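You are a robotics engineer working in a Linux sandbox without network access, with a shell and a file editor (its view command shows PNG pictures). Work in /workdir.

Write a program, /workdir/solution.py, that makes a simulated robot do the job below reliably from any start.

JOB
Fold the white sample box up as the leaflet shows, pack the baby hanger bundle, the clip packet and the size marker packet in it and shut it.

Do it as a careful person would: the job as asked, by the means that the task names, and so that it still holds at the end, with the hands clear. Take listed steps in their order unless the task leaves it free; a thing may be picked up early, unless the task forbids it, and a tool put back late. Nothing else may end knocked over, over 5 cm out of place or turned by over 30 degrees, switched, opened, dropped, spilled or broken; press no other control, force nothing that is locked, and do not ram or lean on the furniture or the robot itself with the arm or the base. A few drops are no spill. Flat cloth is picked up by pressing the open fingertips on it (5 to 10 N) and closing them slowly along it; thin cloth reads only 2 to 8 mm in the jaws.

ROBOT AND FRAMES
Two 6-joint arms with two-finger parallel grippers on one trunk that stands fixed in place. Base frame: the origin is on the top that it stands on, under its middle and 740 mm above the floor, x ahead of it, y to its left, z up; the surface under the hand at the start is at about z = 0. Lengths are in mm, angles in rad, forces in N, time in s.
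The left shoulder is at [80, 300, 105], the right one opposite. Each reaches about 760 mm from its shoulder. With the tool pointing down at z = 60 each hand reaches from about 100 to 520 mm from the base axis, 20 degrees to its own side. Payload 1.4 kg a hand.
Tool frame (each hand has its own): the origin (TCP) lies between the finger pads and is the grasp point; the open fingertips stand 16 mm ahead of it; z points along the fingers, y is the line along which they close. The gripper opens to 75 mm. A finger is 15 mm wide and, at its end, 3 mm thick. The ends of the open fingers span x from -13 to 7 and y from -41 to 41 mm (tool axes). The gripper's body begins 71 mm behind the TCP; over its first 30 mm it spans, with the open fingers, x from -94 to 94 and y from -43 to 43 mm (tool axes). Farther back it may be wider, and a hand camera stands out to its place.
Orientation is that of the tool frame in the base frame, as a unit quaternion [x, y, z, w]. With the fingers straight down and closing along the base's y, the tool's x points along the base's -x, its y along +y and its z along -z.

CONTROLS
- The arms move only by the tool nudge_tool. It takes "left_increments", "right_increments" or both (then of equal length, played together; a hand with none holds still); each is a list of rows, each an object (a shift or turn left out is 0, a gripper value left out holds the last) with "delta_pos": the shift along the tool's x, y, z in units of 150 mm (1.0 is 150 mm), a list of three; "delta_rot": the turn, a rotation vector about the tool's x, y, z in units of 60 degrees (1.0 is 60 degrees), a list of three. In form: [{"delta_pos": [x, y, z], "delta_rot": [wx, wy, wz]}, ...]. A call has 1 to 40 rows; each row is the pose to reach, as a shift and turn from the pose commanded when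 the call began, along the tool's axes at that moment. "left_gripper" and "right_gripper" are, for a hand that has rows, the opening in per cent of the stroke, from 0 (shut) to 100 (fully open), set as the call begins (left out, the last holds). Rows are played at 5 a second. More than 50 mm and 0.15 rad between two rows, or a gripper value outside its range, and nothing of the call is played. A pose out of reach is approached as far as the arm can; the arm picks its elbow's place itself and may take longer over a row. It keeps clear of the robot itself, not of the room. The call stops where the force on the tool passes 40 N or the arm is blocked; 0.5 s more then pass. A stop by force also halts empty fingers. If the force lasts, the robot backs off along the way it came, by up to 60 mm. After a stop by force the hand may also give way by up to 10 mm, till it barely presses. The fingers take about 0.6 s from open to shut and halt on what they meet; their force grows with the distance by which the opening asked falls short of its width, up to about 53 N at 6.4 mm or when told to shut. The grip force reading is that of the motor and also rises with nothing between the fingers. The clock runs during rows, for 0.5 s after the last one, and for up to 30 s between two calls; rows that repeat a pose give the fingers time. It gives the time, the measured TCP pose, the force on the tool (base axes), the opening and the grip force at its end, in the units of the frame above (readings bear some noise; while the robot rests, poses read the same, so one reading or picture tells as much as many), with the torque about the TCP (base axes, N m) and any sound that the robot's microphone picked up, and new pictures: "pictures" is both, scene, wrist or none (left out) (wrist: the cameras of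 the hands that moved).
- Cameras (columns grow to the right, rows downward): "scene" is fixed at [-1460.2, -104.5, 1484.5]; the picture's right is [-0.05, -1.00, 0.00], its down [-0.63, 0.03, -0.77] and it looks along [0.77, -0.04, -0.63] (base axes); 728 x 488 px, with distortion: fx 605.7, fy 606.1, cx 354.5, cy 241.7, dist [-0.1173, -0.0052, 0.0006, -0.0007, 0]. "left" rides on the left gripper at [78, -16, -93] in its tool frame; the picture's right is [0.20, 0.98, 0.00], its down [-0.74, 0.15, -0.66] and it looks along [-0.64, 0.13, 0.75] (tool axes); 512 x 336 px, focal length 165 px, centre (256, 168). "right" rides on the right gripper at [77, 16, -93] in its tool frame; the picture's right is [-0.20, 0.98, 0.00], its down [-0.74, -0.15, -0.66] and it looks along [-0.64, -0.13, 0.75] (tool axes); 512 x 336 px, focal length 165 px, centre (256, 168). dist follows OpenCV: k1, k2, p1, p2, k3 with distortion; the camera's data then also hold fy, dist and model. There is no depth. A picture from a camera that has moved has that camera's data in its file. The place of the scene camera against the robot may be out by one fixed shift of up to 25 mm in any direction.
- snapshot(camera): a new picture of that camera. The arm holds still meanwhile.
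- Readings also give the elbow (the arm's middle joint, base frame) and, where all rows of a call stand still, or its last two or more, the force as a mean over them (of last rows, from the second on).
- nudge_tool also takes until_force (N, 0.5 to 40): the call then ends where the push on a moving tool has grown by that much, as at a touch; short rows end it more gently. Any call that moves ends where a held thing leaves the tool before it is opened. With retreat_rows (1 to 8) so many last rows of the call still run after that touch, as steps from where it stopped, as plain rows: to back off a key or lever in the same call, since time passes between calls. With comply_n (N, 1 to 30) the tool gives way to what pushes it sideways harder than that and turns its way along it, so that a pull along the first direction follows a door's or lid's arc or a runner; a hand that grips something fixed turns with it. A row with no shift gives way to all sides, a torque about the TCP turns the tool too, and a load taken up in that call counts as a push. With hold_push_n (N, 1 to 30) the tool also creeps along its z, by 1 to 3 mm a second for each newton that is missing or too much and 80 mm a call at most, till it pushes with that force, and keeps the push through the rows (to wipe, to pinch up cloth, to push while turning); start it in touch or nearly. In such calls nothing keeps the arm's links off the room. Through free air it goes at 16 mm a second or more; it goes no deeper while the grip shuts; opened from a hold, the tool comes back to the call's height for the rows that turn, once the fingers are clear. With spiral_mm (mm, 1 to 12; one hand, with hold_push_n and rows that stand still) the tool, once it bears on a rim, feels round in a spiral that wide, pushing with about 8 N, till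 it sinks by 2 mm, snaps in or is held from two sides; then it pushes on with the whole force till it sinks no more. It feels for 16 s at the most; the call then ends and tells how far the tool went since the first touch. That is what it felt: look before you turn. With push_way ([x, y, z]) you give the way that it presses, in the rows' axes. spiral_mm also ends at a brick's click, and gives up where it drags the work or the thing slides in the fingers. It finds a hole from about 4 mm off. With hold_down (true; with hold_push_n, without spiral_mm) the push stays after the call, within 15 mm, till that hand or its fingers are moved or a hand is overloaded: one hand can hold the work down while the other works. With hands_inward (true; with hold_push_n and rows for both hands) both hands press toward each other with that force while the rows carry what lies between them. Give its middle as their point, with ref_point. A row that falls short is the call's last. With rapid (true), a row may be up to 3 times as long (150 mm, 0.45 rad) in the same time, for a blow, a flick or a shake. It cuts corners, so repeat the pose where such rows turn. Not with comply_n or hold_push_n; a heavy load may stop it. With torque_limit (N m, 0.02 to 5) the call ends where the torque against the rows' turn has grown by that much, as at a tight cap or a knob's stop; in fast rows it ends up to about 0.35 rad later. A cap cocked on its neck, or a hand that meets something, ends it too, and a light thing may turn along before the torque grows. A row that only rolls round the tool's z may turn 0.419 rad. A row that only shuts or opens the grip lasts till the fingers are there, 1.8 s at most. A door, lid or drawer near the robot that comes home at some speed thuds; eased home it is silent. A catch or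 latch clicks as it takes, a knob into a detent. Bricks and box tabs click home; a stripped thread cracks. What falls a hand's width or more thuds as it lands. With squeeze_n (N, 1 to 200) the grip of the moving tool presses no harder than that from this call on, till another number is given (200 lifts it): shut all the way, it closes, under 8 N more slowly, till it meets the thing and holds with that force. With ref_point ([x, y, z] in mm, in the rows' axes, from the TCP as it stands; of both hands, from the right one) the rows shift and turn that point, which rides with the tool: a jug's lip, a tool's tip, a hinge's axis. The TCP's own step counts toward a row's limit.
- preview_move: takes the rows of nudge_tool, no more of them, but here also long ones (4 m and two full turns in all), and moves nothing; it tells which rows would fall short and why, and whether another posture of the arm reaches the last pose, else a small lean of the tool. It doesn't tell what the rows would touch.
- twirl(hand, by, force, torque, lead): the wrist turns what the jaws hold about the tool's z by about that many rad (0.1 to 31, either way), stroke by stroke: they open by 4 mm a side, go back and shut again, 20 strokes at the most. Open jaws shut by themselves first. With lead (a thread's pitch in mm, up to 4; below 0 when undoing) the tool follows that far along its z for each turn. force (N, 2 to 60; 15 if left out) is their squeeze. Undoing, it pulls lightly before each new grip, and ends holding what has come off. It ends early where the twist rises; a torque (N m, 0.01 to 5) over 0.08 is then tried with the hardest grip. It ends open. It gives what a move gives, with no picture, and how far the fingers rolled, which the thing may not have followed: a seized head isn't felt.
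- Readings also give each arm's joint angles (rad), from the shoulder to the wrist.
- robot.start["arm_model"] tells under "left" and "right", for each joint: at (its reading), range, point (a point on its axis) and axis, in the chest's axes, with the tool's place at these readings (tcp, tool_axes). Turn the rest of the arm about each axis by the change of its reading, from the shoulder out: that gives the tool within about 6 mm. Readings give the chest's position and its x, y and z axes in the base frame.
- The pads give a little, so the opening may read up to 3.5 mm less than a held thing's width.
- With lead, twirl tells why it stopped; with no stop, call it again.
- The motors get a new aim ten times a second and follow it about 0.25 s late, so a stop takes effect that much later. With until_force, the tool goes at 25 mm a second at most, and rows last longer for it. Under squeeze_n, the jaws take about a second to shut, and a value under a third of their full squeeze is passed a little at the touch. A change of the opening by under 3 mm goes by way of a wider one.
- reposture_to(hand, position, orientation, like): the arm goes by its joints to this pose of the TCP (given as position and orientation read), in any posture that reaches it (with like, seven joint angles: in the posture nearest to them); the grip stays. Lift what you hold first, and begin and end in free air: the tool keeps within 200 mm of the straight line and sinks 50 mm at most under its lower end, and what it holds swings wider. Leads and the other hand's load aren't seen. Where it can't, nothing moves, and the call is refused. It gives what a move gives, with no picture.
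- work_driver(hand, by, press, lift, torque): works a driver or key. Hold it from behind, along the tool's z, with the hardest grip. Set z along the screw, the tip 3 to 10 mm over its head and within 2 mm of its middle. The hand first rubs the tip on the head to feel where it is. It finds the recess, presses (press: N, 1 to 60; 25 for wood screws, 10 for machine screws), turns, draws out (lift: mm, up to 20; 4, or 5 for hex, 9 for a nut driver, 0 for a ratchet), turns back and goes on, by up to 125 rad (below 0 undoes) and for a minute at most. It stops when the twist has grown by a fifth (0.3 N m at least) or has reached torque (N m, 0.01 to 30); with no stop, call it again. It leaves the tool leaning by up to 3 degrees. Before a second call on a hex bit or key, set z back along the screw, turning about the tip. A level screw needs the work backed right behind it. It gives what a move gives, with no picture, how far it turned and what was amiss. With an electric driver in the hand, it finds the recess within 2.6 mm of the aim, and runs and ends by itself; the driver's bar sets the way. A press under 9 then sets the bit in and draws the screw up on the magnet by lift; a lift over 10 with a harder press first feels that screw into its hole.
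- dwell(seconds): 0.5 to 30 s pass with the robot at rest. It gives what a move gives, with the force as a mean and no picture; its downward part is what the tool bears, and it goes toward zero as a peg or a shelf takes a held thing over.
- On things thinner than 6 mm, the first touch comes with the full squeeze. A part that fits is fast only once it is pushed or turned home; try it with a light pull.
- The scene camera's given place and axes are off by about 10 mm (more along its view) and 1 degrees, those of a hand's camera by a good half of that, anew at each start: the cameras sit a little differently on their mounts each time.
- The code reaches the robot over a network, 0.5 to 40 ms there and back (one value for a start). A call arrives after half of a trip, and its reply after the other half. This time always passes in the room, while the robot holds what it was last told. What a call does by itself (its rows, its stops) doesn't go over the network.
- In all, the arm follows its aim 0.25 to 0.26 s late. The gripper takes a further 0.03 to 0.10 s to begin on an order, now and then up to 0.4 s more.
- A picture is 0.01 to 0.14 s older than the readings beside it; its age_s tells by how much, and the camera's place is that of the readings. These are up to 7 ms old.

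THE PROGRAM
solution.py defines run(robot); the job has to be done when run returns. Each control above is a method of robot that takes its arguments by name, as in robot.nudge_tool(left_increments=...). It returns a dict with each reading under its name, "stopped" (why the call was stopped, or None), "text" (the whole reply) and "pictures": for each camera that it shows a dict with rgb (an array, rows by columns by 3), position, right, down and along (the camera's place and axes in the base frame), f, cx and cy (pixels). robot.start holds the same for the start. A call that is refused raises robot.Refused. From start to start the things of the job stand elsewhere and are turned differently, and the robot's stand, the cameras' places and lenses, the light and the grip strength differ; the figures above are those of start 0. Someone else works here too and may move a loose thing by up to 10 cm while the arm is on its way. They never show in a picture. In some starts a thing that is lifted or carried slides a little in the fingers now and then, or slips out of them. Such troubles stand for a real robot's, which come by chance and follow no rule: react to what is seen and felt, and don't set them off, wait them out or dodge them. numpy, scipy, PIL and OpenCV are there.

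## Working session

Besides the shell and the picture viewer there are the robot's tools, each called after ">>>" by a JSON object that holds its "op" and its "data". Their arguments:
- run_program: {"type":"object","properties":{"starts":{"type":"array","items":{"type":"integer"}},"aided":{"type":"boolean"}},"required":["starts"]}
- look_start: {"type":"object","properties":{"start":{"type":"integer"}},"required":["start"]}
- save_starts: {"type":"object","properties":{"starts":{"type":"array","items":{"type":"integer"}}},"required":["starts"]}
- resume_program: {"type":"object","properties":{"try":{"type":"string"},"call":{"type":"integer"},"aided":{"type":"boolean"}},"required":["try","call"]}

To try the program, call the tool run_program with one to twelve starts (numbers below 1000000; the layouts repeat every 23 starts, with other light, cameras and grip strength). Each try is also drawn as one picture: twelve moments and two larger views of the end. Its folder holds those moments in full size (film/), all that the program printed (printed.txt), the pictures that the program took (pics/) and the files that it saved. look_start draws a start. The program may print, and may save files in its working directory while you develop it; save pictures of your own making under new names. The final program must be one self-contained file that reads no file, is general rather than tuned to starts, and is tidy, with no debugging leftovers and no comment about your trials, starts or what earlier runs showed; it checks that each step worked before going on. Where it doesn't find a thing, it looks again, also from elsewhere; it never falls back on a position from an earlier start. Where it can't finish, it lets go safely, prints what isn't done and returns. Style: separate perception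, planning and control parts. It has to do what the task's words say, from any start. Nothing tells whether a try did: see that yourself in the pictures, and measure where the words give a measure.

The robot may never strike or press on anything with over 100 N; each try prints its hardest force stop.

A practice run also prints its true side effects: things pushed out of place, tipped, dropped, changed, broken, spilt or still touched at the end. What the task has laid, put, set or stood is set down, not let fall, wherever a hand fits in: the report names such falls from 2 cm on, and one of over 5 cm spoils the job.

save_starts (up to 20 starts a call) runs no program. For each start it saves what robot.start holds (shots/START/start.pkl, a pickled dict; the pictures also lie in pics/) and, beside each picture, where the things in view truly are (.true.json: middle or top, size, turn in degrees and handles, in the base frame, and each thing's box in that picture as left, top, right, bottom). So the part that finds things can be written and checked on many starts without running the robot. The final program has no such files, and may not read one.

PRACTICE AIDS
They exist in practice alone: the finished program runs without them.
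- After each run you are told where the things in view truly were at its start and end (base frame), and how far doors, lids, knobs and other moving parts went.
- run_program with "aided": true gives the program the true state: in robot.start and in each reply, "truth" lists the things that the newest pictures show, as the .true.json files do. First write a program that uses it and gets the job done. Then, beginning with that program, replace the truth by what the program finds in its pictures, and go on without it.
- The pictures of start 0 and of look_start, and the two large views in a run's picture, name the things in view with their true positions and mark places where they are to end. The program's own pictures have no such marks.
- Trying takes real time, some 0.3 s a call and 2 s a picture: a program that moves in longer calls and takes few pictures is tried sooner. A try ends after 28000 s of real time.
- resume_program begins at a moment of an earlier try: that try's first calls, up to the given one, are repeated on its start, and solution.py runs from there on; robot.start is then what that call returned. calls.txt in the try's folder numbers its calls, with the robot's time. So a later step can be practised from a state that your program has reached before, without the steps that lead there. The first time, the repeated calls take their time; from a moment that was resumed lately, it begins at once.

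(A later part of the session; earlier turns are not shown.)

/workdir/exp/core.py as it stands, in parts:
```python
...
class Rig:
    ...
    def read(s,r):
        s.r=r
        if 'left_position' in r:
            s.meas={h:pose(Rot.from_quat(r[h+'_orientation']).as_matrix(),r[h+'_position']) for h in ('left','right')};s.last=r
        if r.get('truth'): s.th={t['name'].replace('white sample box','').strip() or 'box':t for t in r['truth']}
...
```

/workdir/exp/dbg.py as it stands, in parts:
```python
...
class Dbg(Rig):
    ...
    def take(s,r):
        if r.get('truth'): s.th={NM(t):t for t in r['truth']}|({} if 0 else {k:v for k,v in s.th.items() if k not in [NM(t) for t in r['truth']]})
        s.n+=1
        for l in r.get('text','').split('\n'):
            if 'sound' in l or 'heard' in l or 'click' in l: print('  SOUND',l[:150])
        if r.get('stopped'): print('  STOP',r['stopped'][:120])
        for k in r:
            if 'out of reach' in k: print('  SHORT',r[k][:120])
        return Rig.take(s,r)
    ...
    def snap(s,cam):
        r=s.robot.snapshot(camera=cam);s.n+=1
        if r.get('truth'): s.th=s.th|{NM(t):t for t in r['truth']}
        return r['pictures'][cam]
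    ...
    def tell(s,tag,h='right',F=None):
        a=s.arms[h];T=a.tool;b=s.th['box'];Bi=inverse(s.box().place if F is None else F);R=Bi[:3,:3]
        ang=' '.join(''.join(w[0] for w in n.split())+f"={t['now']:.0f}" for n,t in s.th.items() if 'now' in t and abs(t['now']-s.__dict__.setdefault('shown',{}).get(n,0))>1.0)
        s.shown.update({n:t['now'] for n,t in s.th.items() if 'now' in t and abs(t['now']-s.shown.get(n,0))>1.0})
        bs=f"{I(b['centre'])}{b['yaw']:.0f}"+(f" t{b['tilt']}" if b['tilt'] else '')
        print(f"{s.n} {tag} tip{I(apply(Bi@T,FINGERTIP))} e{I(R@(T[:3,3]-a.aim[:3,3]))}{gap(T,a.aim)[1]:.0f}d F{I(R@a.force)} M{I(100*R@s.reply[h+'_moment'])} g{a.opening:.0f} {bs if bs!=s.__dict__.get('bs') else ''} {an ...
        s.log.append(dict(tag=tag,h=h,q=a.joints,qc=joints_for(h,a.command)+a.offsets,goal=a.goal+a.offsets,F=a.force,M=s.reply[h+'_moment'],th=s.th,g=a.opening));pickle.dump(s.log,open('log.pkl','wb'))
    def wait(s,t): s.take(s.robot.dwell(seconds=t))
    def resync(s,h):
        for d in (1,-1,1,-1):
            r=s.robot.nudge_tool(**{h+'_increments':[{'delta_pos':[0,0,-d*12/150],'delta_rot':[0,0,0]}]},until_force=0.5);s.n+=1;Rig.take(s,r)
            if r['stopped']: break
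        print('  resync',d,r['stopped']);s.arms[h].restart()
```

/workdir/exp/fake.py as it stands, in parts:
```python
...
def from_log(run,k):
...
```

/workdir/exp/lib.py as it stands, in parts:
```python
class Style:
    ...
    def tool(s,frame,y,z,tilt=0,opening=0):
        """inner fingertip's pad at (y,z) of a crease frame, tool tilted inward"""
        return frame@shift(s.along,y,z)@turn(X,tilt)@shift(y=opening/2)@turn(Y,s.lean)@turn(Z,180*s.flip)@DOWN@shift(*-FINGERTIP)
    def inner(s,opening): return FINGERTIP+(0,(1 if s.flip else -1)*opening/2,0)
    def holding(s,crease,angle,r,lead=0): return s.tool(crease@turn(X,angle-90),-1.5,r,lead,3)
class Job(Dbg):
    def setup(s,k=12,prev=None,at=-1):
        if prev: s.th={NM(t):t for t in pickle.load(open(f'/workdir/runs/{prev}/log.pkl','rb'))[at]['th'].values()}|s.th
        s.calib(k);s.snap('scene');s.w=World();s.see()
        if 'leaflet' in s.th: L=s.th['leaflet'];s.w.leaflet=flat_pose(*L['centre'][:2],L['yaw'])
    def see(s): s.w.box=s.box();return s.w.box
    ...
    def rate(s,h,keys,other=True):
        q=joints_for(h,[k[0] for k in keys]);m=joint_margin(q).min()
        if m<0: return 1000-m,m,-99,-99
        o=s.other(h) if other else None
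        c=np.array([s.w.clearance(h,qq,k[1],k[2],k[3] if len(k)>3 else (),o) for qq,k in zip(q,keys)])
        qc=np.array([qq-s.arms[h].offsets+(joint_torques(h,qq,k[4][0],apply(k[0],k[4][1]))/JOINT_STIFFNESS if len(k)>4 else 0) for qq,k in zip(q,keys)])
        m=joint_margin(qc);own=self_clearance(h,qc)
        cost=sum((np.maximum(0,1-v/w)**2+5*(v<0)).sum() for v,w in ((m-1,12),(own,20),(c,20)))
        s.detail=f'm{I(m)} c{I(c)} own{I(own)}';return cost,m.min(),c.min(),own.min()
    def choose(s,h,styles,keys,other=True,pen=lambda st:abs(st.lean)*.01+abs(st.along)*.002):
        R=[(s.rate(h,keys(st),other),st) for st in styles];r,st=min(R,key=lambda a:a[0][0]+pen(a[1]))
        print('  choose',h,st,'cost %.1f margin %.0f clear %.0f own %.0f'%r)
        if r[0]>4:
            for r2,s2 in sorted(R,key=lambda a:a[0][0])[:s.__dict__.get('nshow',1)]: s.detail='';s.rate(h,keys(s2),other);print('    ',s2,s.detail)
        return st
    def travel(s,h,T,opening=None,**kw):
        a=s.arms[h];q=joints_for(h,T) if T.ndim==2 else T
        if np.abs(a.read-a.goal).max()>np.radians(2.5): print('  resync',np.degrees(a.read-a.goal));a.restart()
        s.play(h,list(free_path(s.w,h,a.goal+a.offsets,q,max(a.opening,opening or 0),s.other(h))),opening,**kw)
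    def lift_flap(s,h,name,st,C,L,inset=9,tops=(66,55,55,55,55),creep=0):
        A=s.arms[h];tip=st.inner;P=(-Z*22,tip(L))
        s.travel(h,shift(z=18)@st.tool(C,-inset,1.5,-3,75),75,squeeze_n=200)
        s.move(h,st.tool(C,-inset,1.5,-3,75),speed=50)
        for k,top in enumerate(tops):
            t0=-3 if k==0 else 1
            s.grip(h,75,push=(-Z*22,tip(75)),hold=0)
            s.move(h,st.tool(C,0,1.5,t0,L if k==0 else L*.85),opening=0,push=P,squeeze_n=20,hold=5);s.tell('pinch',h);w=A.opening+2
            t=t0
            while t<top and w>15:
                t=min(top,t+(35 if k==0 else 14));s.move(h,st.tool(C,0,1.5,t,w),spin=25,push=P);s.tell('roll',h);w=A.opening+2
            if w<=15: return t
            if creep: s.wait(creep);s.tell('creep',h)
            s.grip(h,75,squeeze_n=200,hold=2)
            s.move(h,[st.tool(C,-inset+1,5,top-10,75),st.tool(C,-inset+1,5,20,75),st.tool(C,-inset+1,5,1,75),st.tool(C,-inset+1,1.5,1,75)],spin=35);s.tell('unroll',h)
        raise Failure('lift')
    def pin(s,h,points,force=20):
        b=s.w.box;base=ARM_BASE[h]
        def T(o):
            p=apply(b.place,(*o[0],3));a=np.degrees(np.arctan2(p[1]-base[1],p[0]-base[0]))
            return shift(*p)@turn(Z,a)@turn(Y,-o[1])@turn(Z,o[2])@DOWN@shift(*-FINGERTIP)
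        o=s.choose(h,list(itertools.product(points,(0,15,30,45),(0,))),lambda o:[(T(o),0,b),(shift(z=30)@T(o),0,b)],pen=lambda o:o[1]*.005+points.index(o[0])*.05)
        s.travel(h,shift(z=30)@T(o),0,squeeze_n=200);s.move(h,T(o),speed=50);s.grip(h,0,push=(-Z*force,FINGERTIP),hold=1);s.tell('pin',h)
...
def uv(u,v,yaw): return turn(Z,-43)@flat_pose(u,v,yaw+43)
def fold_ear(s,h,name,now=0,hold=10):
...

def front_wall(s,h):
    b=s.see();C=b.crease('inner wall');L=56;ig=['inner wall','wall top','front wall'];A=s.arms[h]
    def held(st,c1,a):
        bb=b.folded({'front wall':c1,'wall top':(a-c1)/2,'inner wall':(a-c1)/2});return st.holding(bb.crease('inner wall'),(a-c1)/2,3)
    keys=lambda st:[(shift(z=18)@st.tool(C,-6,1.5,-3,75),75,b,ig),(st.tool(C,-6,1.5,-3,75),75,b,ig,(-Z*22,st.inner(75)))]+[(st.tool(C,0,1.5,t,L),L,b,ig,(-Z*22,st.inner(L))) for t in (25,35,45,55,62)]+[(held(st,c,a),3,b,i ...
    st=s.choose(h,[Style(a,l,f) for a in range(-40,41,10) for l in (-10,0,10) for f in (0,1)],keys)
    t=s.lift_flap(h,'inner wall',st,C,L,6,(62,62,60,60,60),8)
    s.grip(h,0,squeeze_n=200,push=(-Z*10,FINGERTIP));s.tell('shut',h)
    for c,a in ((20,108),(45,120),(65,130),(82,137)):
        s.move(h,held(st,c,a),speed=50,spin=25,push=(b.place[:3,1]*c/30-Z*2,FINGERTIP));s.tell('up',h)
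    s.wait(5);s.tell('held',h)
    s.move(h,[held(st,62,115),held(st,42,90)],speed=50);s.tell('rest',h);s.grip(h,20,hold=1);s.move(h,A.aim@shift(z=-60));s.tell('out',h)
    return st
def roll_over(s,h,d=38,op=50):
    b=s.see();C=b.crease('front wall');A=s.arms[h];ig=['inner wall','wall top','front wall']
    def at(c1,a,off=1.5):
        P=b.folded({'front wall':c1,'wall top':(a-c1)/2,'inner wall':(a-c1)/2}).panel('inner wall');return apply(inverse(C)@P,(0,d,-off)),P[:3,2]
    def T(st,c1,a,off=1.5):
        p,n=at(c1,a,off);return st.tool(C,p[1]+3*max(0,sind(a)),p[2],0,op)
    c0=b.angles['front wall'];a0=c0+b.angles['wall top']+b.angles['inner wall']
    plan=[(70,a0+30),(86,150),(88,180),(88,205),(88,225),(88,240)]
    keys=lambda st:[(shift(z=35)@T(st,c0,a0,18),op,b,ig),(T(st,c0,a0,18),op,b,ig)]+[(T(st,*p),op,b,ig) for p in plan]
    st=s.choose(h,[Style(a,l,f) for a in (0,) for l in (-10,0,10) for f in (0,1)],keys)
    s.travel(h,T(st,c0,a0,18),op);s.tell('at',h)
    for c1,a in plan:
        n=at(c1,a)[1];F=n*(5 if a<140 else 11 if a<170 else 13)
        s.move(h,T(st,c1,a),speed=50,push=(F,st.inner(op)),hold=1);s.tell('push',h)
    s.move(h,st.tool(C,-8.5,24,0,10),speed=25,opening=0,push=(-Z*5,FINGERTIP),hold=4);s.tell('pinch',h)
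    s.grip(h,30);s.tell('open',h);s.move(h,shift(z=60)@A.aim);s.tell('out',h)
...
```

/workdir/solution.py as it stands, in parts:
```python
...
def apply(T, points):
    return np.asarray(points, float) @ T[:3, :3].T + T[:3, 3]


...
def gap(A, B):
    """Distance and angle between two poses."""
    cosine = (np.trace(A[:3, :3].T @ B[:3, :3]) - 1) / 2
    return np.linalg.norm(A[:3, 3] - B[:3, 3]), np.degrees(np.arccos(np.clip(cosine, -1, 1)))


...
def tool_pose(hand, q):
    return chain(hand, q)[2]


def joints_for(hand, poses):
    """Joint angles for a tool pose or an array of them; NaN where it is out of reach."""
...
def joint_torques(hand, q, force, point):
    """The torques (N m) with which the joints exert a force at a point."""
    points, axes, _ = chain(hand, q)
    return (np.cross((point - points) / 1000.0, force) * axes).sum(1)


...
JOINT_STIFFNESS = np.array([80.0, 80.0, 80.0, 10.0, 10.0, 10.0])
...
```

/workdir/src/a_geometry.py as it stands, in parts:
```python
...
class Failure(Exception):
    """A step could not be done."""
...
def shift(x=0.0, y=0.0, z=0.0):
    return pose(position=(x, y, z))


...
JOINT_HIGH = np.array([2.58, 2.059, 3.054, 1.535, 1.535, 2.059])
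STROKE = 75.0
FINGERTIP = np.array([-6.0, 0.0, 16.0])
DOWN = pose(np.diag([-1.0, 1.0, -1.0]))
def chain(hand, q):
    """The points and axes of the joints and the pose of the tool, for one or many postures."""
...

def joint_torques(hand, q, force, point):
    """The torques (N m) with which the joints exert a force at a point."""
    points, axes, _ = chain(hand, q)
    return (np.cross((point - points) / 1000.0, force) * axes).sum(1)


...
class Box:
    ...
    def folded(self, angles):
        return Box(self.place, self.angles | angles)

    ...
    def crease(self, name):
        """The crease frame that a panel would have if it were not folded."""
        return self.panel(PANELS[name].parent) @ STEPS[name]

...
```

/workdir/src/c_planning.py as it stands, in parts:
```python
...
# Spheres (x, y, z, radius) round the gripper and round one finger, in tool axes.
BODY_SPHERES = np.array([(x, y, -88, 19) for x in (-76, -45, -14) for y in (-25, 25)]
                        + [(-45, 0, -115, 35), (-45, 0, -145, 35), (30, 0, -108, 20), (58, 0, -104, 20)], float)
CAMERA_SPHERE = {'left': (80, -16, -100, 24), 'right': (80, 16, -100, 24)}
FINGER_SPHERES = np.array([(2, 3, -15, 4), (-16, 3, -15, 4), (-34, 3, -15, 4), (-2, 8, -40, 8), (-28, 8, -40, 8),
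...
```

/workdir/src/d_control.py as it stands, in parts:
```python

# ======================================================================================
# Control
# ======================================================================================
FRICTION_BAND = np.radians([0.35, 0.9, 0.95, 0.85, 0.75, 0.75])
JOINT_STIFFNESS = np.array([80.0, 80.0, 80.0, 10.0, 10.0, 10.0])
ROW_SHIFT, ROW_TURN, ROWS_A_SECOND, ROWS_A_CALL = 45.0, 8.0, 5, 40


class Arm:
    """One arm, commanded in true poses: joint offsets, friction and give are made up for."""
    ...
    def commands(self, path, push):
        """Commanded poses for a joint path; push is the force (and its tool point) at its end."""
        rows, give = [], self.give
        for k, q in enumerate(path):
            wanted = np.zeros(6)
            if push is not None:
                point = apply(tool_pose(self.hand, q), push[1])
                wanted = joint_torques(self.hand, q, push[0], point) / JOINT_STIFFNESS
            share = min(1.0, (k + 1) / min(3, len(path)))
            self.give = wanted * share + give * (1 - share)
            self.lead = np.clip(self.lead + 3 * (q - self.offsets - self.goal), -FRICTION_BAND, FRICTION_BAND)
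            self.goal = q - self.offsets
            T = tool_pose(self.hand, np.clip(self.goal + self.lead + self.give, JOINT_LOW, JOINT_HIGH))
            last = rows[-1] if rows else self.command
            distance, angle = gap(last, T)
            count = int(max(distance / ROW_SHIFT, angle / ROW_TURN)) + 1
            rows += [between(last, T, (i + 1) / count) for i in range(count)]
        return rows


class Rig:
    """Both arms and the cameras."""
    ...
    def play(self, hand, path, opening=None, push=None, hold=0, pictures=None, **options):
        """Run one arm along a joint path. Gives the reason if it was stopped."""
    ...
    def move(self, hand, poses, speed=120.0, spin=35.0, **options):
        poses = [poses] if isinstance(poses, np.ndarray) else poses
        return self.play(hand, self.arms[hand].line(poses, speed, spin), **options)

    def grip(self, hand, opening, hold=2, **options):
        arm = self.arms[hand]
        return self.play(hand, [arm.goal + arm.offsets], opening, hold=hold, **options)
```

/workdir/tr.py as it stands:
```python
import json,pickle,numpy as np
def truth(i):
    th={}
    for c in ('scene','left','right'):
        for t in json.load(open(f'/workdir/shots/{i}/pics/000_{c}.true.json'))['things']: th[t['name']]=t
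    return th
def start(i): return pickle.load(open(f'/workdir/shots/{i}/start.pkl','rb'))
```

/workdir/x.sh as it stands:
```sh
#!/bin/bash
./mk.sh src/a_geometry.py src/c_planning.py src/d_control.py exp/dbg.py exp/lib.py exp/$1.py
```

>>> {"op": "resume_program", "data": {"try": "023_start12", "call": 83, "aided": true}}

```text
start 12: the program ran to its end; ended at 210 s after 19 calls; force stops 0; side effects: samples lid is still touched; picture: runs/024_start12/film.png
truly, at the start (base frame, mm): white sample box middle [320.0, -315.0, 2.0], turned 53.0 degrees; baby hanger bundle middle [210.0, 102.0, 8.0], turned 49.0 degrees; white sample box inside top [319.0, -314.0, 3.0], turned 53.0 degrees; clip packet middle [310.0, 314.0, 9.0], turned -21.0 degrees; size marker packet middle [537.0, -549.0, 9.0], turned -139.0 degrees; white sample box right side middle [405.0, -203.0, 2.0], turned to 0.0 degrees (shut 90.0, open 0.0); white sample box front wall middle [417.0, -388.0, 2.0], turned to -0.0 degrees (shut 90.0, open 0.0); white sample box right front ear middle [499.0, -274.0, 2.0], turned to -0.0 degrees (shut 90.0, open 0.0); white sample box wall top middle [443.0, -408.0, 2.0], turned to -0.0 degrees (shut 90.0, open 0.0); white sample box inner wall middle [468.0, -427.0, 2.0], turned to -0.0 degrees (shut 90.0, open 0.0); white sample box back wall middle [224.0, -242.0, 2.0], turned to -0.0 degrees (shut 90.0, open 0.0); white sample box right back ear middle [311.0, -132.0, 2.0], turned to 0.0 degrees (shut 90.0, open 0.0); leaflet middle [572.0, -137.0, 133.0], turned -34.0 degrees; white sample box left side middle [236.0, -427.0, 2.0], turned to 0.0 degrees (shut 90.0, open 0.0); white sample box left front ear middle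 [330.0, -498.0, 2.0], turned to -0.0 degrees (shut 90.0, open 0.0); white sample box left back ear middle [142.0, -356.0, 2.0], turned to 0.0 degrees (shut 90.0, open 0.0)
truly, at the end (base frame, mm): white sample box middle [308.0, -390.0, 2.0], turned 52.0 degrees; white sample box inside top [307.0, -389.0, 3.0], turned 52.0 degrees; clip packet middle [310.0, 314.0, 9.0], turned -21.0 degrees; size marker packet middle [537.0, -549.0, 9.0], turned -139.0 degrees; white sample box right lid wing middle [200.0, -139.0, 2.0], turned to 0.2 degrees (shut 90.0, open 0.0); white sample box lid middle [123.0, -244.0, 2.0], turned to 0.0 degrees (shut 90.0, open 0.0); white sample box right front ear middle [437.0, -382.0, 33.0], turned to 74.4 degrees (shut 90.0, open 0.0); white sample box right back ear middle [287.0, -227.0, 30.0], turned to -1.0 degrees (shut 90.0, open 0.0); white sample box wall top middle [429.0, -485.0, 2.0], turned to -0.7 degrees (shut 90.0, open 0.0); white sample box front wall middle [403.0, -465.0, 2.0], turned to 0.0 degrees (shut 90.0, open 0.0); white sample box inner wall middle [454.0, -504.0, 5.0], turned to 7.6 degrees (shut 90.0, open 0.0); white sample box lid flap middle [36.0, -175.0, 2.0], turned to 0.1 degrees (shut 90.0, open 0.0); white sample box back wall middle [214.0, -315.0, 2.0], turned to 0.0 degrees (shut 90.0, open 0.0); white sample box left front ear middle [331.0, -517.0, 33.0], turned to 74.6 degrees (shut 90.0, open 0.0); white sample box right side middle [379.0, -300.0, 31.0], turned to 84.8 degrees (shut 90.0, open 0.0); white sample box left lid wing middle [40.0, -343.0, 2.0], turned to 0.5 degrees (shut 90.0, open 0.0)
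truly, parts that move: white sample box right side turns from 90 (shut) to 0 (open) degrees: 0 at the start, 0 to 90.6 on the way, 84.8 at the end; white sample box front wall turns from 90 (shut) to 0 (open) degrees: -0 at the start, -0.1 to 1.1 on the way, 0 at the end; white sample box right front ear turns from 90 (shut) to 0 (open) degrees: -0 at the start, -0.9 to 136.6 on the way, 74.4 at the end; white sample box wall top turns from 90 (shut) to 0 (open) degrees: -0 at the start, -0.7 to 9.1 on the way, -0.7 at the end; white sample box inner wall turns from 90 (shut) to 0 (open) degrees: -0 at the start, -0 to 26.5 on the way, 7.6 at the end; white sample box back wall turns from 90 (shut) to 0 (open) degrees: -0 at the start, -3.6 to 0.3 on the way, 0 at the end; white sample box right back ear turns from 90 (shut) to 0 (open) degrees: 0 at the start, -1.1 to 0 on the way, -1 at the end; white sample box left side turns from 90 (shut) to 0 (open) degrees: 0 at the start, 0 to 83.1 on the way, 81 at the end
  resync 1 stopped in row 1 (right hand): the force on the tool changed by as much as was asked; the commanded pose now lies on the row's line, as far along as the tool got
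  choose right (s-30 l0 f0) cost 1.6 margin 3 clear 11 own 10
8 pinch tip[30 -181 -1] e[-1 1 -4]1d F[0 -4 21] M[61 -4 14] g62 [320 -383 2]48 rfe=74 lfe=74 ls=81 rs=85
  STOP stopped in row 7 (right hand): the arm was blocked (hand on something outside); the commanded pose is now the measured o
9 roll tip[29 -180 17] e[0 0 0]0d F[-1 0 3] M[23 2 7] g50 [320 -382 2]48 iw=26 wt=9
  STOP stopped in row 10 (right hand): the arm was blocked (hand on something outside); the commanded pose is now the measured 
10 roll tip[26 -155 4] e[0 0 0]0d F[-1 1 2] M[3 4 3] g0 [308 -390 2]52 wt=-1 iw=8 lfe=76
  STOP stopped in row 5 (right hand): the arm was blocked (hand on something outside); the commanded pose is now the measured o
11 shut tip[26 -155 4] e[0 0 0]0d F[-1 1 2] M[2 4 3] g0  lfe=75
12 up tip[33 -144 19] e[0 8 -11]3d F[-1 5 -1] M[-3 7 5] g0  
13 up tip[30 -112 29] e[-4 23 -22]8d F[-1 -4 0] M[6 0 6] g0  
14 up tip[32 -91 34] e[-4 26 -28]8d F[0 -4 1] M[5 3 5] g0  
15 up tip[33 -72 36] e[-4 27 -31]9d F[1 -4 1] M[10 2 6] g0  
16 held tip[33 -75 38] e[-4 23 -28]8d F[1 -3 0] M[9 3 7] g0  
17 rest tip[34 -147 44] e[0 -4 -5]1d F[0 6 -2] M[-7 1 -4] g0  
19 out tip[36 -144 105] e[2 -1 -4]1d F[0 6 -2] M[-6 6 -1] g20  
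20 end tip[36 -144 105] e[2 -1 -4]1d F[0 6 -2] M[-6 6 -1] g20
```

View /workdir/runs/024_start12/film.png

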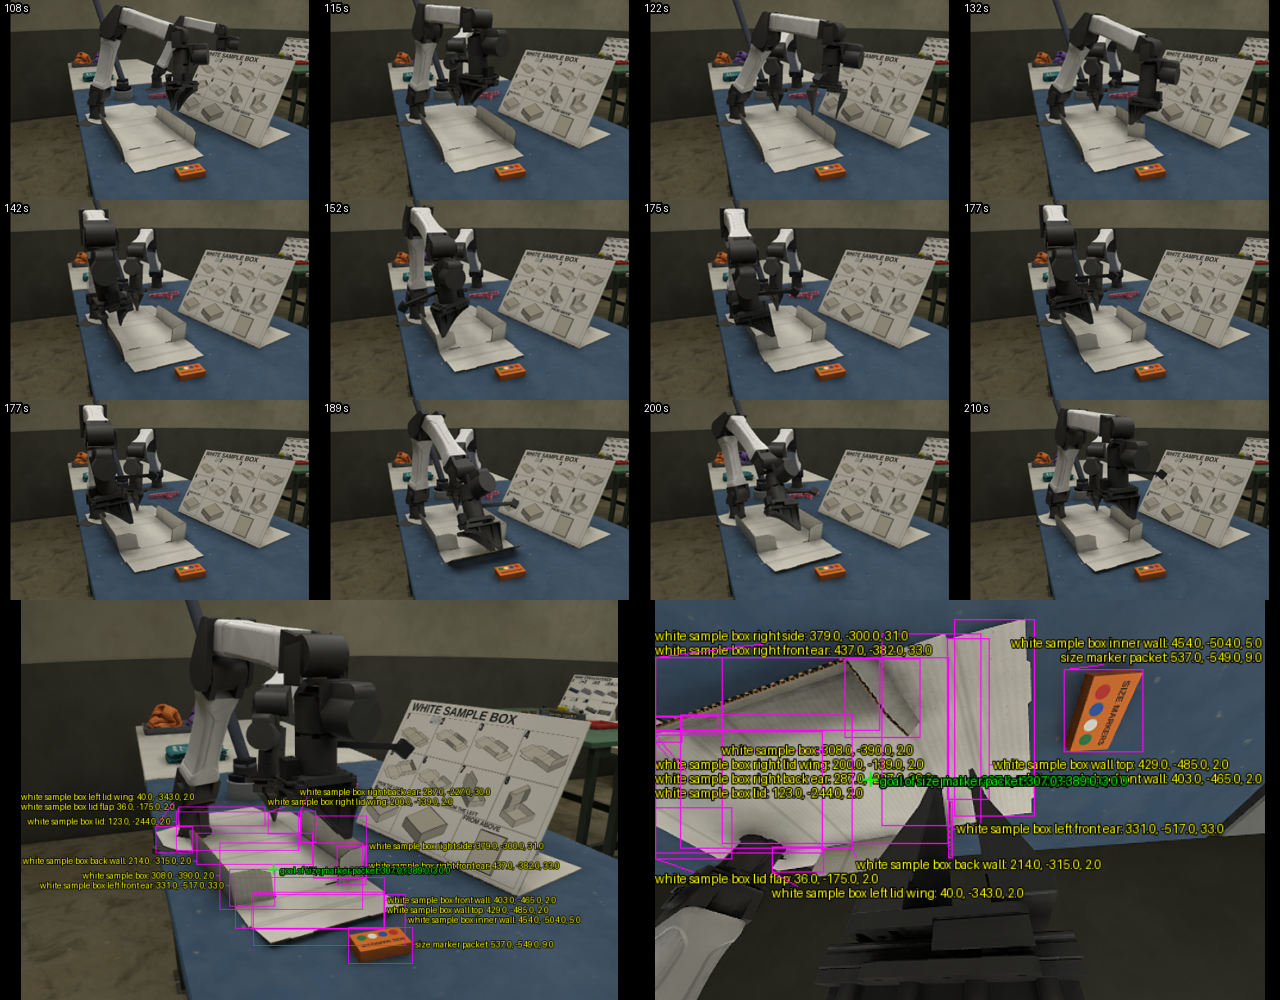

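```bash
cd /workdir && tail -22 runs/024_start12/calls.txt | cut -c1-200; python3 - <<'EOF'
import pickle,numpy as np
np.set_printoptions(suppress=True,precision=1,linewidth=200)
L=pickle.load(open('runs/024_start12/log.pkl','rb'))
for l in L[:4]: print(l['tag'],np.degrees(l['q']),np.degrees(l['qc']-l['q']))
L=pickle.load(open('runs/022_start12/log.pkl','rb'))
for l in L[-19:-15]: print(l['tag'],np.degrees(l['q']),np.degrees(l['qc']-l['q']))
EOF
```

```text
81 176.1 s nudge_tool
82 177.2 s nudge_tool
83 177.2 s snapshot
84 177.3 s snapshot
85 178.3 s nudge_tool
86 178.3 s snapshot
87 182.4 s nudge_tool
88 183.3 s nudge_tool
89 184.2 s nudge_tool
90 186.0 s nudge_tool
91 189.0 s nudge_tool
92 192.2 s nudge_tool
93 194.2 s nudge_tool
94 196.6 s nudge_tool
95 197.7 s nudge_tool
96 198.8 s nudge_tool
97 199.8 s nudge_tool
98 205.3 s dwell
99 207.4 s nudge_tool
100 208.6 s nudge_tool
101 209.7 s nudge_tool
102 209.7 s snapshot
pinch [-28.6  44.1  68.8  69.6   0.1 103.4] [ 0.3  5.8  3.1 -3.5 -6.1  0.9]
roll [-25.   15.3 118.2  15.4  -8.5 104.9] [ 0. -0.  0.  0.  0.  0.]
roll [-18.8  12.3 150.9 -38.3 -22.   98.9] [0. 0. 0. 0. 0. 0.]
shut [-18.7  12.3 150.9 -38.4 -22.   98.9] [0. 0. 0. 0. 0. 0.]
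roll [-29.3  11.8 149.2 -25.8  54.6  46.6] [ -0.6   5.1   4.4   8.6 -12.9  -2.1]
unroll [  0.9  18.2 107.1  40.9  -8.4  42. ] [ 0.3  1.7 -0.2  1.1 -1.8  0.8]
pinch [  0.3  17.7 108.4  40.9  -9.3  40.8] [-0.3  4.8  3.6  1.4  2.7  0.8]
roll [ -5.6  10.4 119.   30.    2.4  37.9] [-0.3  4.4  4.5  5.3 -0.1 -0.1]
```

```bash
cd /workdir
python3 - <<'EOF'
s=open('src/c_planning.py').read()
s=s.replace("""BODY_SPHERES = np.array([(x, y, -88, 19) for x in (-76, -45, -14) for y in (-25, 25)]
""","""BODY_SPHERES = np.array([(x, y, -88, 19) for x in (-76, -45, -14) for y in (-25, 25)]
                        + [(x, y, -77, 7) for x in (-88, -66, -44, -22, 0) for y in (-37, 37)]
""")
open('src/c_planning.py','w').write(s)
s=open('exp/lib.py').read()
a=s.index("def front_wall");b=s.index("def roll_over")
s=s[:a]+'''def prebend(s,h):
    b=s.see();C=b.crease('inner wall');L=56;ig=['inner wall','wall top'];A=s.arms[h]
    keys=lambda st:[(shift(z=18)@st.tool(C,-6,1.5,-3,75),75,b,ig),(st.tool(C,-6,1.5,-3,75),75,b,ig,(-Z*22,st.inner(75)))]+[(st.tool(C,0,1.5,t,L),L,b,ig,(-Z*22,st.inner(L))) for t in (35,45,55,62)]+[(st.holding(C,80,70),30,b,ig)]
    st=s.choose(h,[Style(a,l,f) for a in range(-40,41,10) for l in (-10,0,10) for f in (0,1)],keys)
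    t=s.lift_flap(h,'inner wall',st,C,L,6,(62,62,55,55,55),8)
    s.move(h,st.tool(C,0,1.5,28,3),spin=25,push=(-Z*15,FINGERTIP),hold=15);s.tell('deep',h)
    s.move(h,st.tool(C,0,1.5,-8,3),spin=35,push=(-Z*5,FINGERTIP));s.tell('back',h)
    s.grip(h,45,squeeze_n=200,hold=1);s.move(h,st.holding(C,80,70));s.tell('out',h)
def front_wall(s,h,r=24):
    b=s.see();ig=['inner wall','wall top','front wall'];A=s.arms[h]
    def held(st,c1,a,r=r):
        c2=(a-c1)*.35;bb=b.folded({'front wall':c1,'wall top':c2});return st.holding(bb.crease('inner wall'),a-c1-c2,r)
    plan=((20,108),(45,120),(65,130),(85,140))
    keys=lambda st:[(held(st,0,80,70),50,b,ig),(held(st,0,80),50,b,ig)]+[(held(st,c,a),3,b,ig) for c,a in plan]+[(held(st,42,98,62),20,b,ig)]
    st=s.choose(h,[Style(a,l,f) for a in range(-40,41,10) for l in (-10,0,10) for f in (0,1)],keys)
    s.travel(h,held(st,0,80,70),55);s.move(h,held(st,0,80),speed=60);s.tell('at',h);s.grip(h,0,hold=3);s.tell('grip',h)
    for c,a in plan:
        s.move(h,held(st,c,a),speed=50,spin=25,push=(b.place[:3,1]*c/22-Z*2,FINGERTIP));s.tell('up',h)
    s.wait(5);s.tell('held',h)
    s.move(h,[held(st,62,118),held(st,42,98)],speed=50);s.tell('rest',h);s.grip(h,20,hold=1);s.move(h,held(st,42,98,62));s.tell('out',h)
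    return st
Job.prebend=prebend
'''+s[b:]
open('exp/lib.py','w').write(s)
s=open('exp/dbg.py').read()
s=s.replace("if r.get('stopped'): print('  STOP',r['stopped'][:120])","if r.get('stopped'):\n            print('  STOP',r['stopped'][:90]);s.stops=s.__dict__.get('stops',0)+1\n            if s.stops>s.__dict__.get('maxstops',0): Rig.take(s,r);s.tell('stop',s.__dict__.get('lasth','right'));raise Failure('stop')")
s=s.replace("print('  resync',d,r['stopped']);","")
s=s.replace("        if 'out of reach' in k: print('  SHORT',r[k][:120])","        if 'out of reach' in k: print('  SHORT',r[k][:120]);raise Failure('short')")
s+='''    def play(s,h,*a,**k): s.lasth=h;return Rig.play(s,h,*a,**k)
def run(robot):
    try: main(robot)
    except Failure as e: print('FAIL',e)
'''
open('exp/dbg.py','w').write(s)
EOF
cat > exp/x8.py <<'EOF'
def main(robot):
    g=Job(robot);g.setup(prev='022_start12');h='right';A=g.arms[h];g.resync(h);g.snap('right');b=g.see()
    g.prebend(h);g.snap('right');g.see()
    g.pin('left',[(50,240),(70,290),(20,200)],28)
    for n in ('right front ear','left front ear'):
        r=g.fold_ear(h,n)
        if r<60: g.fold_ear(h,n,r)
    g.snap('scene');g.tell('ears')
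    g.front_wall(h);g.snap('right');g.tell('end')
EOF
./x.sh x8 && python3 exp/fake.py 022_start12 -1
```

```text
  choose right (s-10 l10 f0) cost 1002.2 margin -2 clear -99 own -99
     (s-10 l10 f0) 
  choose left ((50, 240), 15, 0) cost 0.0 margin 25 clear 24 own 160
  choose right (90, 1, 35, 135) cost 1.7 margin 3 clear 52 own 114
  resync [-0.3  0.9 -0.9 -4.8  0.8 -0.7]
  choose right (90, 1, 0, 100) cost 0.2 margin 9 clear 50 own 99
  choose right (90, 0, 71.0, 135) cost 0.0 margin 15 clear 52 own 141
  choose right (s-10 l10 f0) cost 1002.8 margin -3 clear -99 own -99
     (s-10 l10 f0) 
sim 96.19999999999997 cpu 6.3495728969573975
```

>>> {"op": "resume_program", "data": {"try": "022_start12", "call": 55, "aided": true}}

```text
start 12: the program ran to its end; ended at 120 s after 8 calls; force stops 0; side effects: none; picture: runs/025_start12/film.png
truly, at the start (base frame, mm): white sample box middle [320.0, -315.0, 2.0], turned 53.0 degrees; baby hanger bundle middle [210.0, 102.0, 8.0], turned 49.0 degrees; white sample box inside top [319.0, -314.0, 3.0], turned 53.0 degrees; clip packet middle [310.0, 314.0, 9.0], turned -21.0 degrees; size marker packet middle [537.0, -549.0, 9.0], turned -139.0 degrees; white sample box right side middle [405.0, -203.0, 2.0], turned to 0.0 degrees (shut 90.0, open 0.0); white sample box front wall middle [417.0, -388.0, 2.0], turned to -0.0 degrees (shut 90.0, open 0.0); white sample box right front ear middle [499.0, -274.0, 2.0], turned to -0.0 degrees (shut 90.0, open 0.0); white sample box wall top middle [443.0, -408.0, 2.0], turned to -0.0 degrees (shut 90.0, open 0.0); white sample box inner wall middle [468.0, -427.0, 2.0], turned to -0.0 degrees (shut 90.0, open 0.0); white sample box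 back wall middle [224.0, -242.0, 2.0], turned to -0.0 degrees (shut 90.0, open 0.0); white sample box right back ear middle [311.0, -132.0, 2.0], turned to 0.0 degrees (shut 90.0, open 0.0); leaflet middle [572.0, -137.0, 133.0], turned -34.0 degrees; white sample box left side middle [236.0, -427.0, 2.0], turned to 0.0 degrees (shut 90.0, open 0.0); white sample box left front ear middle [330.0, -498.0, 2.0], turned to -0.0 degrees (shut 90.0, open 0.0); white sample box left back ear middle [142.0, -356.0, 2.0], turned to 0.0 degrees (shut 90.0, open 0.0)
truly, at the end (base frame, mm): white sample box middle [322.0, -383.0, 2.0], turned 48.0 degrees; baby hanger bundle middle [210.0, 102.0, 8.0], turned 49.0 degrees; clip packet middle [310.0, 314.0, 9.0], turned -21.0 degrees; size marker packet middle [537.0, -549.0, 9.0], turned -139.0 degrees; white sample box inner wall middle [455.0, -504.0, 19.0], turned to 27.1 degrees (shut 90.0, open 0.0); white sample box wall top middle [436.0, -486.0, 2.0], turned to 8.4 degrees (shut 90.0, open 0.0); white sample box front wall middle [412.0, -464.0, 2.0], turned to -0.0 degrees (shut 90.0, open 0.0); white sample box right front ear middle [486.0, -377.0, 30.0], turned to -0.9 degrees (shut 90.0, open 0.0); white sample box left front ear middle [331.0, -549.0, 30.0], turned to -0.9 degrees (shut 90.0, open 0.0); white sample box right side middle [399.0, -298.0, 31.0], turned to 84.1 degrees (shut 90.0, open 0.0); white sample box left side middle [244.0, -470.0, 30.0], turned to 80.1 degrees (shut 90.0, open 0.0); white sample box back wall middle [232.0, -302.0, 2.0], turned to 0.0 degrees (shut 90.0, open 0.0); white sample box right back ear middle [312.0, -219.0, 30.0], turned to -1.1 degrees (shut 90.0, open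 0.0); white sample box left back ear middle [156.0, -391.0, 30.0], turned to -0.9 degrees (shut 90.0, open 0.0); leaflet middle [572.0, -137.0, 133.0], turned -34.0 degrees; white sample box lid middle [146.0, -225.0, 2.0], turned to -0.0 degrees (shut 90.0, open 0.0)
truly, parts that move: white sample box right side turns from 90 (shut) to 0 (open) degrees: 0 at the start, 0 to 84.1 on the way, 84.1 at the end; white sample box front wall turns from 90 (shut) to 0 (open) degrees: -0 at the start, -0.2 to -0 on the way, -0 at the end; white sample box right front ear turns from 90 (shut) to 0 (open) degrees: -0 at the start, -0.9 to -0 on the way, -0.9 at the end; white sample box wall top turns from 90 (shut) to 0 (open) degrees: -0 at the start, -0.4 to 8.4 on the way, 8.4 at the end; white sample box inner wall turns from 90 (shut) to 0 (open) degrees: -0 at the start, -0 to 27.1 on the way, 27.1 at the end; white sample box back wall turns from 90 (shut) to 0 (open) degrees: -0 at the start, -0 to -0 on the way, 0 at the end; white sample box right back ear turns from 90 (shut) to 0 (open) degrees: 0 at the start, -1.1 to 0 on the way, -1.1 at the end; white sample box left side turns from 90 (shut) to 0 (open) degrees: 0 at the start, 0 to 80.1 on the way, 80.1 at the end
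  choose right (s-10 l10 f0) cost 1002.4 margin -2 clear -99 own -99
     (s-10 l10 f0) 
8 pinch tip[7 -185 -2] e[-2 -4 -3]1d F[0 -2 21] M[59 3 12] g54 [322 -383 2]48 iw=1 rs=84 ls=80 rbe=-1
  STOP stopped in row 7 (right hand): the arm was blocked (hand on something outside); the comman
9 stop tip[10 -180 18] e[0 -3 0]1d F[-1 0 2] M[24 0 4] g49  iw=27 wt=8
FAIL stop
```

```bash
cd /workdir && cat > /tmp/t.py <<'EOF'
import sys;sys.path.insert(0,'/workdir');sys.path.insert(0,'/workdir/exp')
from solution import *
import glob
for r in ('018','019','021','022'):
    L=pickle.load(open(f'runs/{r}_start12/log.pkl','rb'))
    D=[(gap(tool_pose(l['h'],l['q']),tool_pose(l['h'],l['qc'])),l['tag'],np.degrees(l['qc']-l['q'])) for l in L]
    for d in sorted(D,key=lambda d:-d[0][0])[:2]+sorted(D,key=lambda d:-d[0][1])[:1]: print(r,np.array(d[0]),d[1],d[2])
from fake import from_log
g=Job(from_log('022_start12',-1));g.setup();b=g.see();C=b.crease('inner wall');st=Style(-10,10,0)
for t in (-3,10,20,27,32,45,62):
    T=st.tool(C,0,1.5,t,56);q=joints_for('right',T);gv=joint_torques('right',q,-Z*22,apply(T,st.inner(56)))/JOINT_STIFFNESS
    print(t,np.array(gap(T,tool_pose('right',q+gv))),np.degrees(gv))
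EOF
python3 /tmp/t.py
```

```text
018 [49.1  8.9] table 12 1 [-1.3 -0.5  4.3  5.1 -1.3 -0.9]
018 [43.4  6.6] roll [-0.3  2.7  4.4 -3.1  5.8  2.1]
018 [49.1  8.9] table 12 1 [-1.3 -0.5  4.3  5.1 -1.3 -0.9]
019 [89.3 19.1] roll [ -0.5   4.7   4.7   5.7 -13.2  -2.5]
019 [84.2 24.3] roll [ -2.    3.1  -0.3  17.2 -18.4  -7.1]
019 [84.2 24.3] roll [ -2.    3.1  -0.3  17.2 -18.4  -7.1]
021 [119.6  25.5] roll [ 0.1  5.9  5.1 13.7 -8.7 -1.4]
021 [113.3  22.8] roll [-0.3  4.6  5.5 12.2 -5.9 -1. ]
021 [119.6  25.5] roll [ 0.1  5.9  5.1 13.7 -8.7 -1.4]
022 [99.5 22.3] roll [ -0.1   5.6   4.7   9.7 -11.3  -1.3]
022 [96.6 20.4] roll [-0.4  4.6  4.8  9.8 -8.  -1. ]
022 [99.5 22.3] roll [ -0.1   5.6   4.7   9.7 -11.3  -1.3]
-3 [75.8 10.9] [ 0.   6.2  3.4 -3.9 -9.3 -0.4]
10 [90.7 16. ] [ 0.   6.2  4.2  3.3 -8.5 -1.5]
20 [112.1  21. ] [ 0.   6.2  4.7  8.7 -7.6 -2.3]
27 [129.1  24.6] [ 0.   6.2  5.  12.3 -6.8 -2.8]
32 [141.5  27.1] [ 0.   6.2  5.2 14.9 -6.2 -3.1]
45 [171.4  33.2] [ 0.   6.3  5.6 20.9 -4.5 -3.9]
62 [197.2  39.2] [ 0.   6.3  5.4 27.2 -2.4 -4.6]
```

```bash
cd /workdir && cat > exp/x9.py <<'EOF'
def main(robot):
    g=Job(robot);g.setup(prev='022_start12');h='right';A=g.arms[h];g.resync(h);b=g.see();g.maxstops=99
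    C=b.crease('wall top');st=Style(-10,10,0);T=st.tool(C,-10,1.5,45,56);tip=st.inner(56)
    def lead(): return np.array(gap(tool_pose(h,A.read),A.command))
    g.travel(h,shift(z=20)@T,56);g.move(h,T)
    for f in range(4,33,4):
        r=g.grip(h,56,push=(-Z*f,tip),hold=5);print('A',f,lead(),A.force)
        if r: break
    for f in (6,8,10,12,14,18):
        g.move(h,shift(z=10)@T);g.move(h,T)
        r=g.grip(h,56,push=(-Z*f,tip),hold=6);print('B',f,lead(),A.force)
        if r: break
    for f in (14,22):
        g.move(h,shift(z=10)@T);g.move(h,T)
        r=g.grip(h,56,push=(-Z*f,tip),hold=0);print('C',f,lead(),A.force)
        if r: break
EOF
./x.sh x9
```

```text
(no output)
```

>>> {"op": "resume_program", "data": {"try": "022_start12", "call": 55}}

```text
start 12: the program ran to its end; ended at 153 s after 31 calls; force stops 0; side effects: samples front is still touched; picture: runs/026_start12/film.png
truly, at the start (base frame, mm): white sample box middle [320.0, -315.0, 2.0], turned 53.0 degrees; baby hanger bundle middle [210.0, 102.0, 8.0], turned 49.0 degrees; white sample box inside top [319.0, -314.0, 3.0], turned 53.0 degrees; clip packet middle [310.0, 314.0, 9.0], turned -21.0 degrees; size marker packet middle [537.0, -549.0, 9.0], turned -139.0 degrees; white sample box right side middle [405.0, -203.0, 2.0], turned to 0.0 degrees (shut 90.0, open 0.0); white sample box front wall middle [417.0, -388.0, 2.0], turned to -0.0 degrees (shut 90.0, open 0.0); white sample box right front ear middle [499.0, -274.0, 2.0], turned to -0.0 degrees (shut 90.0, open 0.0); white sample box wall top middle [443.0, -408.0, 2.0], turned to -0.0 degrees (shut 90.0, open 0.0); white sample box inner wall middle [468.0, -427.0, 2.0], turned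 to -0.0 degrees (shut 90.0, open 0.0); white sample box back wall middle [224.0, -242.0, 2.0], turned to -0.0 degrees (shut 90.0, open 0.0); white sample box right back ear middle [311.0, -132.0, 2.0], turned to 0.0 degrees (shut 90.0, open 0.0); leaflet middle [572.0, -137.0, 133.0], turned -34.0 degrees; white sample box left side middle [236.0, -427.0, 2.0], turned to 0.0 degrees (shut 90.0, open 0.0); white sample box left front ear middle [330.0, -498.0, 2.0], turned to -0.0 degrees (shut 90.0, open 0.0); white sample box left back ear middle [142.0, -356.0, 2.0], turned to 0.0 degrees (shut 90.0, open 0.0)
truly, at the end (base frame, mm): white sample box middle [329.0, -388.0, 2.0], turned 48.0 degrees; baby hanger bundle middle [210.0, 102.0, 8.0], turned 49.0 degrees; clip packet middle [310.0, 314.0, 9.0], turned -21.0 degrees; size marker packet middle [537.0, -549.0, 9.0], turned -139.0 degrees; white sample box front wall middle [419.0, -468.0, 2.0], turned to -0.0 degrees (shut 90.0, open 0.0); white sample box wall top middle [443.0, -489.0, 2.0], turned to 0.4 degrees (shut 90.0, open 0.0); white sample box inner wall middle [467.0, -511.0, 2.0], turned to -0.0 degrees (shut 90.0, open 0.0); white sample box right front ear middle [493.0, -380.0, 30.0], turned to -0.8 degrees (shut 90.0, open 0.0); white sample box left front ear middle [339.0, -553.0, 30.0], turned to -0.8 degrees (shut 90.0, open 0.0); white sample box right side middle [405.0, -302.0, 31.0], turned to 84.1 degrees (shut 90.0, open 0.0); white sample box left side middle [251.0, -475.0, 30.0], turned to 80.1 degrees (shut 90.0, open 0.0); white sample box back wall middle [239.0, -307.0, 2.0], turned to -0.0 degrees (shut 90.0, open 0.0); white sample box right back ear middle [318.0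, -223.0, 30.0], turned to -1.1 degrees (shut 90.0, open 0.0); white sample box left back ear middle [163.0, -397.0, 30.0], turned to -0.9 degrees (shut 90.0, open 0.0); leaflet middle [572.0, -137.0, 133.0], turned -34.0 degrees; white sample box lid middle [153.0, -230.0, 2.0], turned to 0.0 degrees (shut 90.0, open 0.0)
truly, parts that move: white sample box right side turns from 90 (shut) to 0 (open) degrees: 0 at the start, 0 to 84.1 on the way, 84.1 at the end; white sample box front wall turns from 90 (shut) to 0 (open) degrees: -0 at the start, -0.1 to -0 on the way, -0 at the end; white sample box right front ear turns from 90 (shut) to 0 (open) degrees: -0 at the start, -0.9 to -0 on the way, -0.8 at the end; white sample box wall top turns from 90 (shut) to 0 (open) degrees: -0 at the start, -0 to 0.4 on the way, 0.4 at the end; white sample box inner wall turns from 90 (shut) to 0 (open) degrees: -0 at the start, -0 to -0 on the way, -0 at the end; white sample box back wall turns from 90 (shut) to 0 (open) degrees: -0 at the start, -0 to -0 on the way, -0 at the end; white sample box right back ear turns from 90 (shut) to 0 (open) degrees: 0 at the start, -1.1 to 0 on the way, -1.1 at the end; white sample box left side turns from 90 (shut) to 0 (open) degrees: 0 at the start, 0 to 80.1 on the way, 80.1 at the end
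A 4 [37.8  6.4] [-1.4  1.2  6.8]
A 8 [67.4 12.2] [-2.4 -0.1 11.3]
A 12 [95.7 17.7] [-2.9  0.6 16.4]
A 16 [120.7  22.9] [-1.9  0.1 18.8]
  STOP stopped in row 6 (right hand): the arm was blocked (hand on something outside); the comman
A 20 [0. 0.] [-1.   0.8  2.7]
B 6 [54.8  9.9] [-0.9  0.9 11.6]
B 8 [69.9 12.8] [-1.7  1.7 14.5]
B 10 [82.5 15.6] [-4.1  0.4 16.9]
B 12 [98.1 18.2] [ 0.3  0.6 17.1]
  STOP stopped in row 9 (right hand): the arm was blocked (hand on something outside); the comman
B 14 [0. 0.] [-0.2  0.1  3.3]
C 14 [108.7  20.2] [-2.6  0.3 19.8]
  STOP stopped in row 5 (right hand): the arm was blocked (hand on something outside); the comman
C 22 [0. 0.] [-1.4 -0.1  4.4]
```

```bash
cd /workdir
python3 - <<'EOF'
s=open('src/d_control.py').read()
s=s.replace("""                point = apply(tool_pose(self.hand, q), push[1])
                wanted = joint_torques(self.hand, q, push[0], point) / JOINT_STIFFNESS
""","""                wanted = joint_give(self.hand, q, push)
""")
s=s.replace("JOINT_STIFFNESS = np.array([80.0, 80.0, 80.0, 10.0, 10.0, 10.0])\n","")
open('src/d_control.py','w').write(s)
s=open('src/a_geometry.py').read()
a=s.index("def joint_torques");b=s.index("# ======================================================================================\n# Geometry: the box")
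s=s[:a]+'''def joint_give(hand, q, push):
    """How far the soft joints must be overdriven for a push: a force and the tool point where it acts."""
    points, axes, tool = chain(hand, q)
    torques = (np.cross((apply(tool, push[1]) - points) / 1000.0, push[0]) * axes).sum(1)
    give = torques / JOINT_STIFFNESS
    return give * min(1.0, MAX_GIVE / max(gap(tool, tool_pose(hand, q + give))[0], 1.0))


'''+s[b:]
s=s.replace("STROKE = 75.0\n","JOINT_STIFFNESS = np.array([80.0, 80.0, 80.0, 10.0, 10.0, 10.0])\nMAX_GIVE = 82.0\nSTROKE = 75.0\n")
open('src/a_geometry.py','w').write(s)
s=open('exp/lib.py').read()
s=s.replace("(joint_torques(h,qq,k[4][0],apply(k[0],k[4][1]))/JOINT_STIFFNESS if","(joint_give(h,qq,k[4]) if")
s=s.replace("creep=0):","creep=0,S=13):").replace("push=P,squeeze_n=20,hold=5","push=P,squeeze_n=S,hold=6")
s=s.replace("+[(st.holding(C,80,70),30,b,ig)]","+[(st.holding(C,92,58),30,b,ig)]").replace("s.move(h,st.holding(C,80,70));","s.move(h,st.holding(C,92,58));")
s=s.replace("(held(st,0,80,70),50,b,ig),(held(st,0,80),50,b,ig)","(held(st,0,92,58),50,b,ig),(held(st,0,86),50,b,ig)").replace("s.travel(h,held(st,0,80,70),55);s.move(h,held(st,0,80)","s.travel(h,held(st,0,92,58),75);s.move(h,held(st,0,86)")
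s=s.replace("st.tool(C,0,1.5,-8,3),spin=35","st.tool(C,0,1.5,-4,3),spin=35").replace("s.grip(h,45,squeeze_n=200,hold=1)","s.grip(h,70,squeeze_n=200,hold=1)")
open('exp/lib.py','w').write(s)
EOF
./x.sh x8 && python3 exp/fake.py 022_start12 -1
```

```text
  choose right (s-20 l0 f0) cost 0.7 margin 10 clear 8 own 18
  choose left ((50, 240), 15, 0) cost 0.0 margin 25 clear 24 own 160
  choose right (90, 1, 35, 135) cost 1.7 margin 3 clear 35 own 114
  choose right (90, 1, 0, 100) cost 0.2 margin 9 clear 50 own 99
  choose right (90, 0, 71.0, 135) cost 0.0 margin 15 clear 52 own 141
  choose right (s-10 l0 f0) cost 0.0 margin 12 clear 17 own 24
sim 95.19999999999997 cpu 7.663678169250488
```

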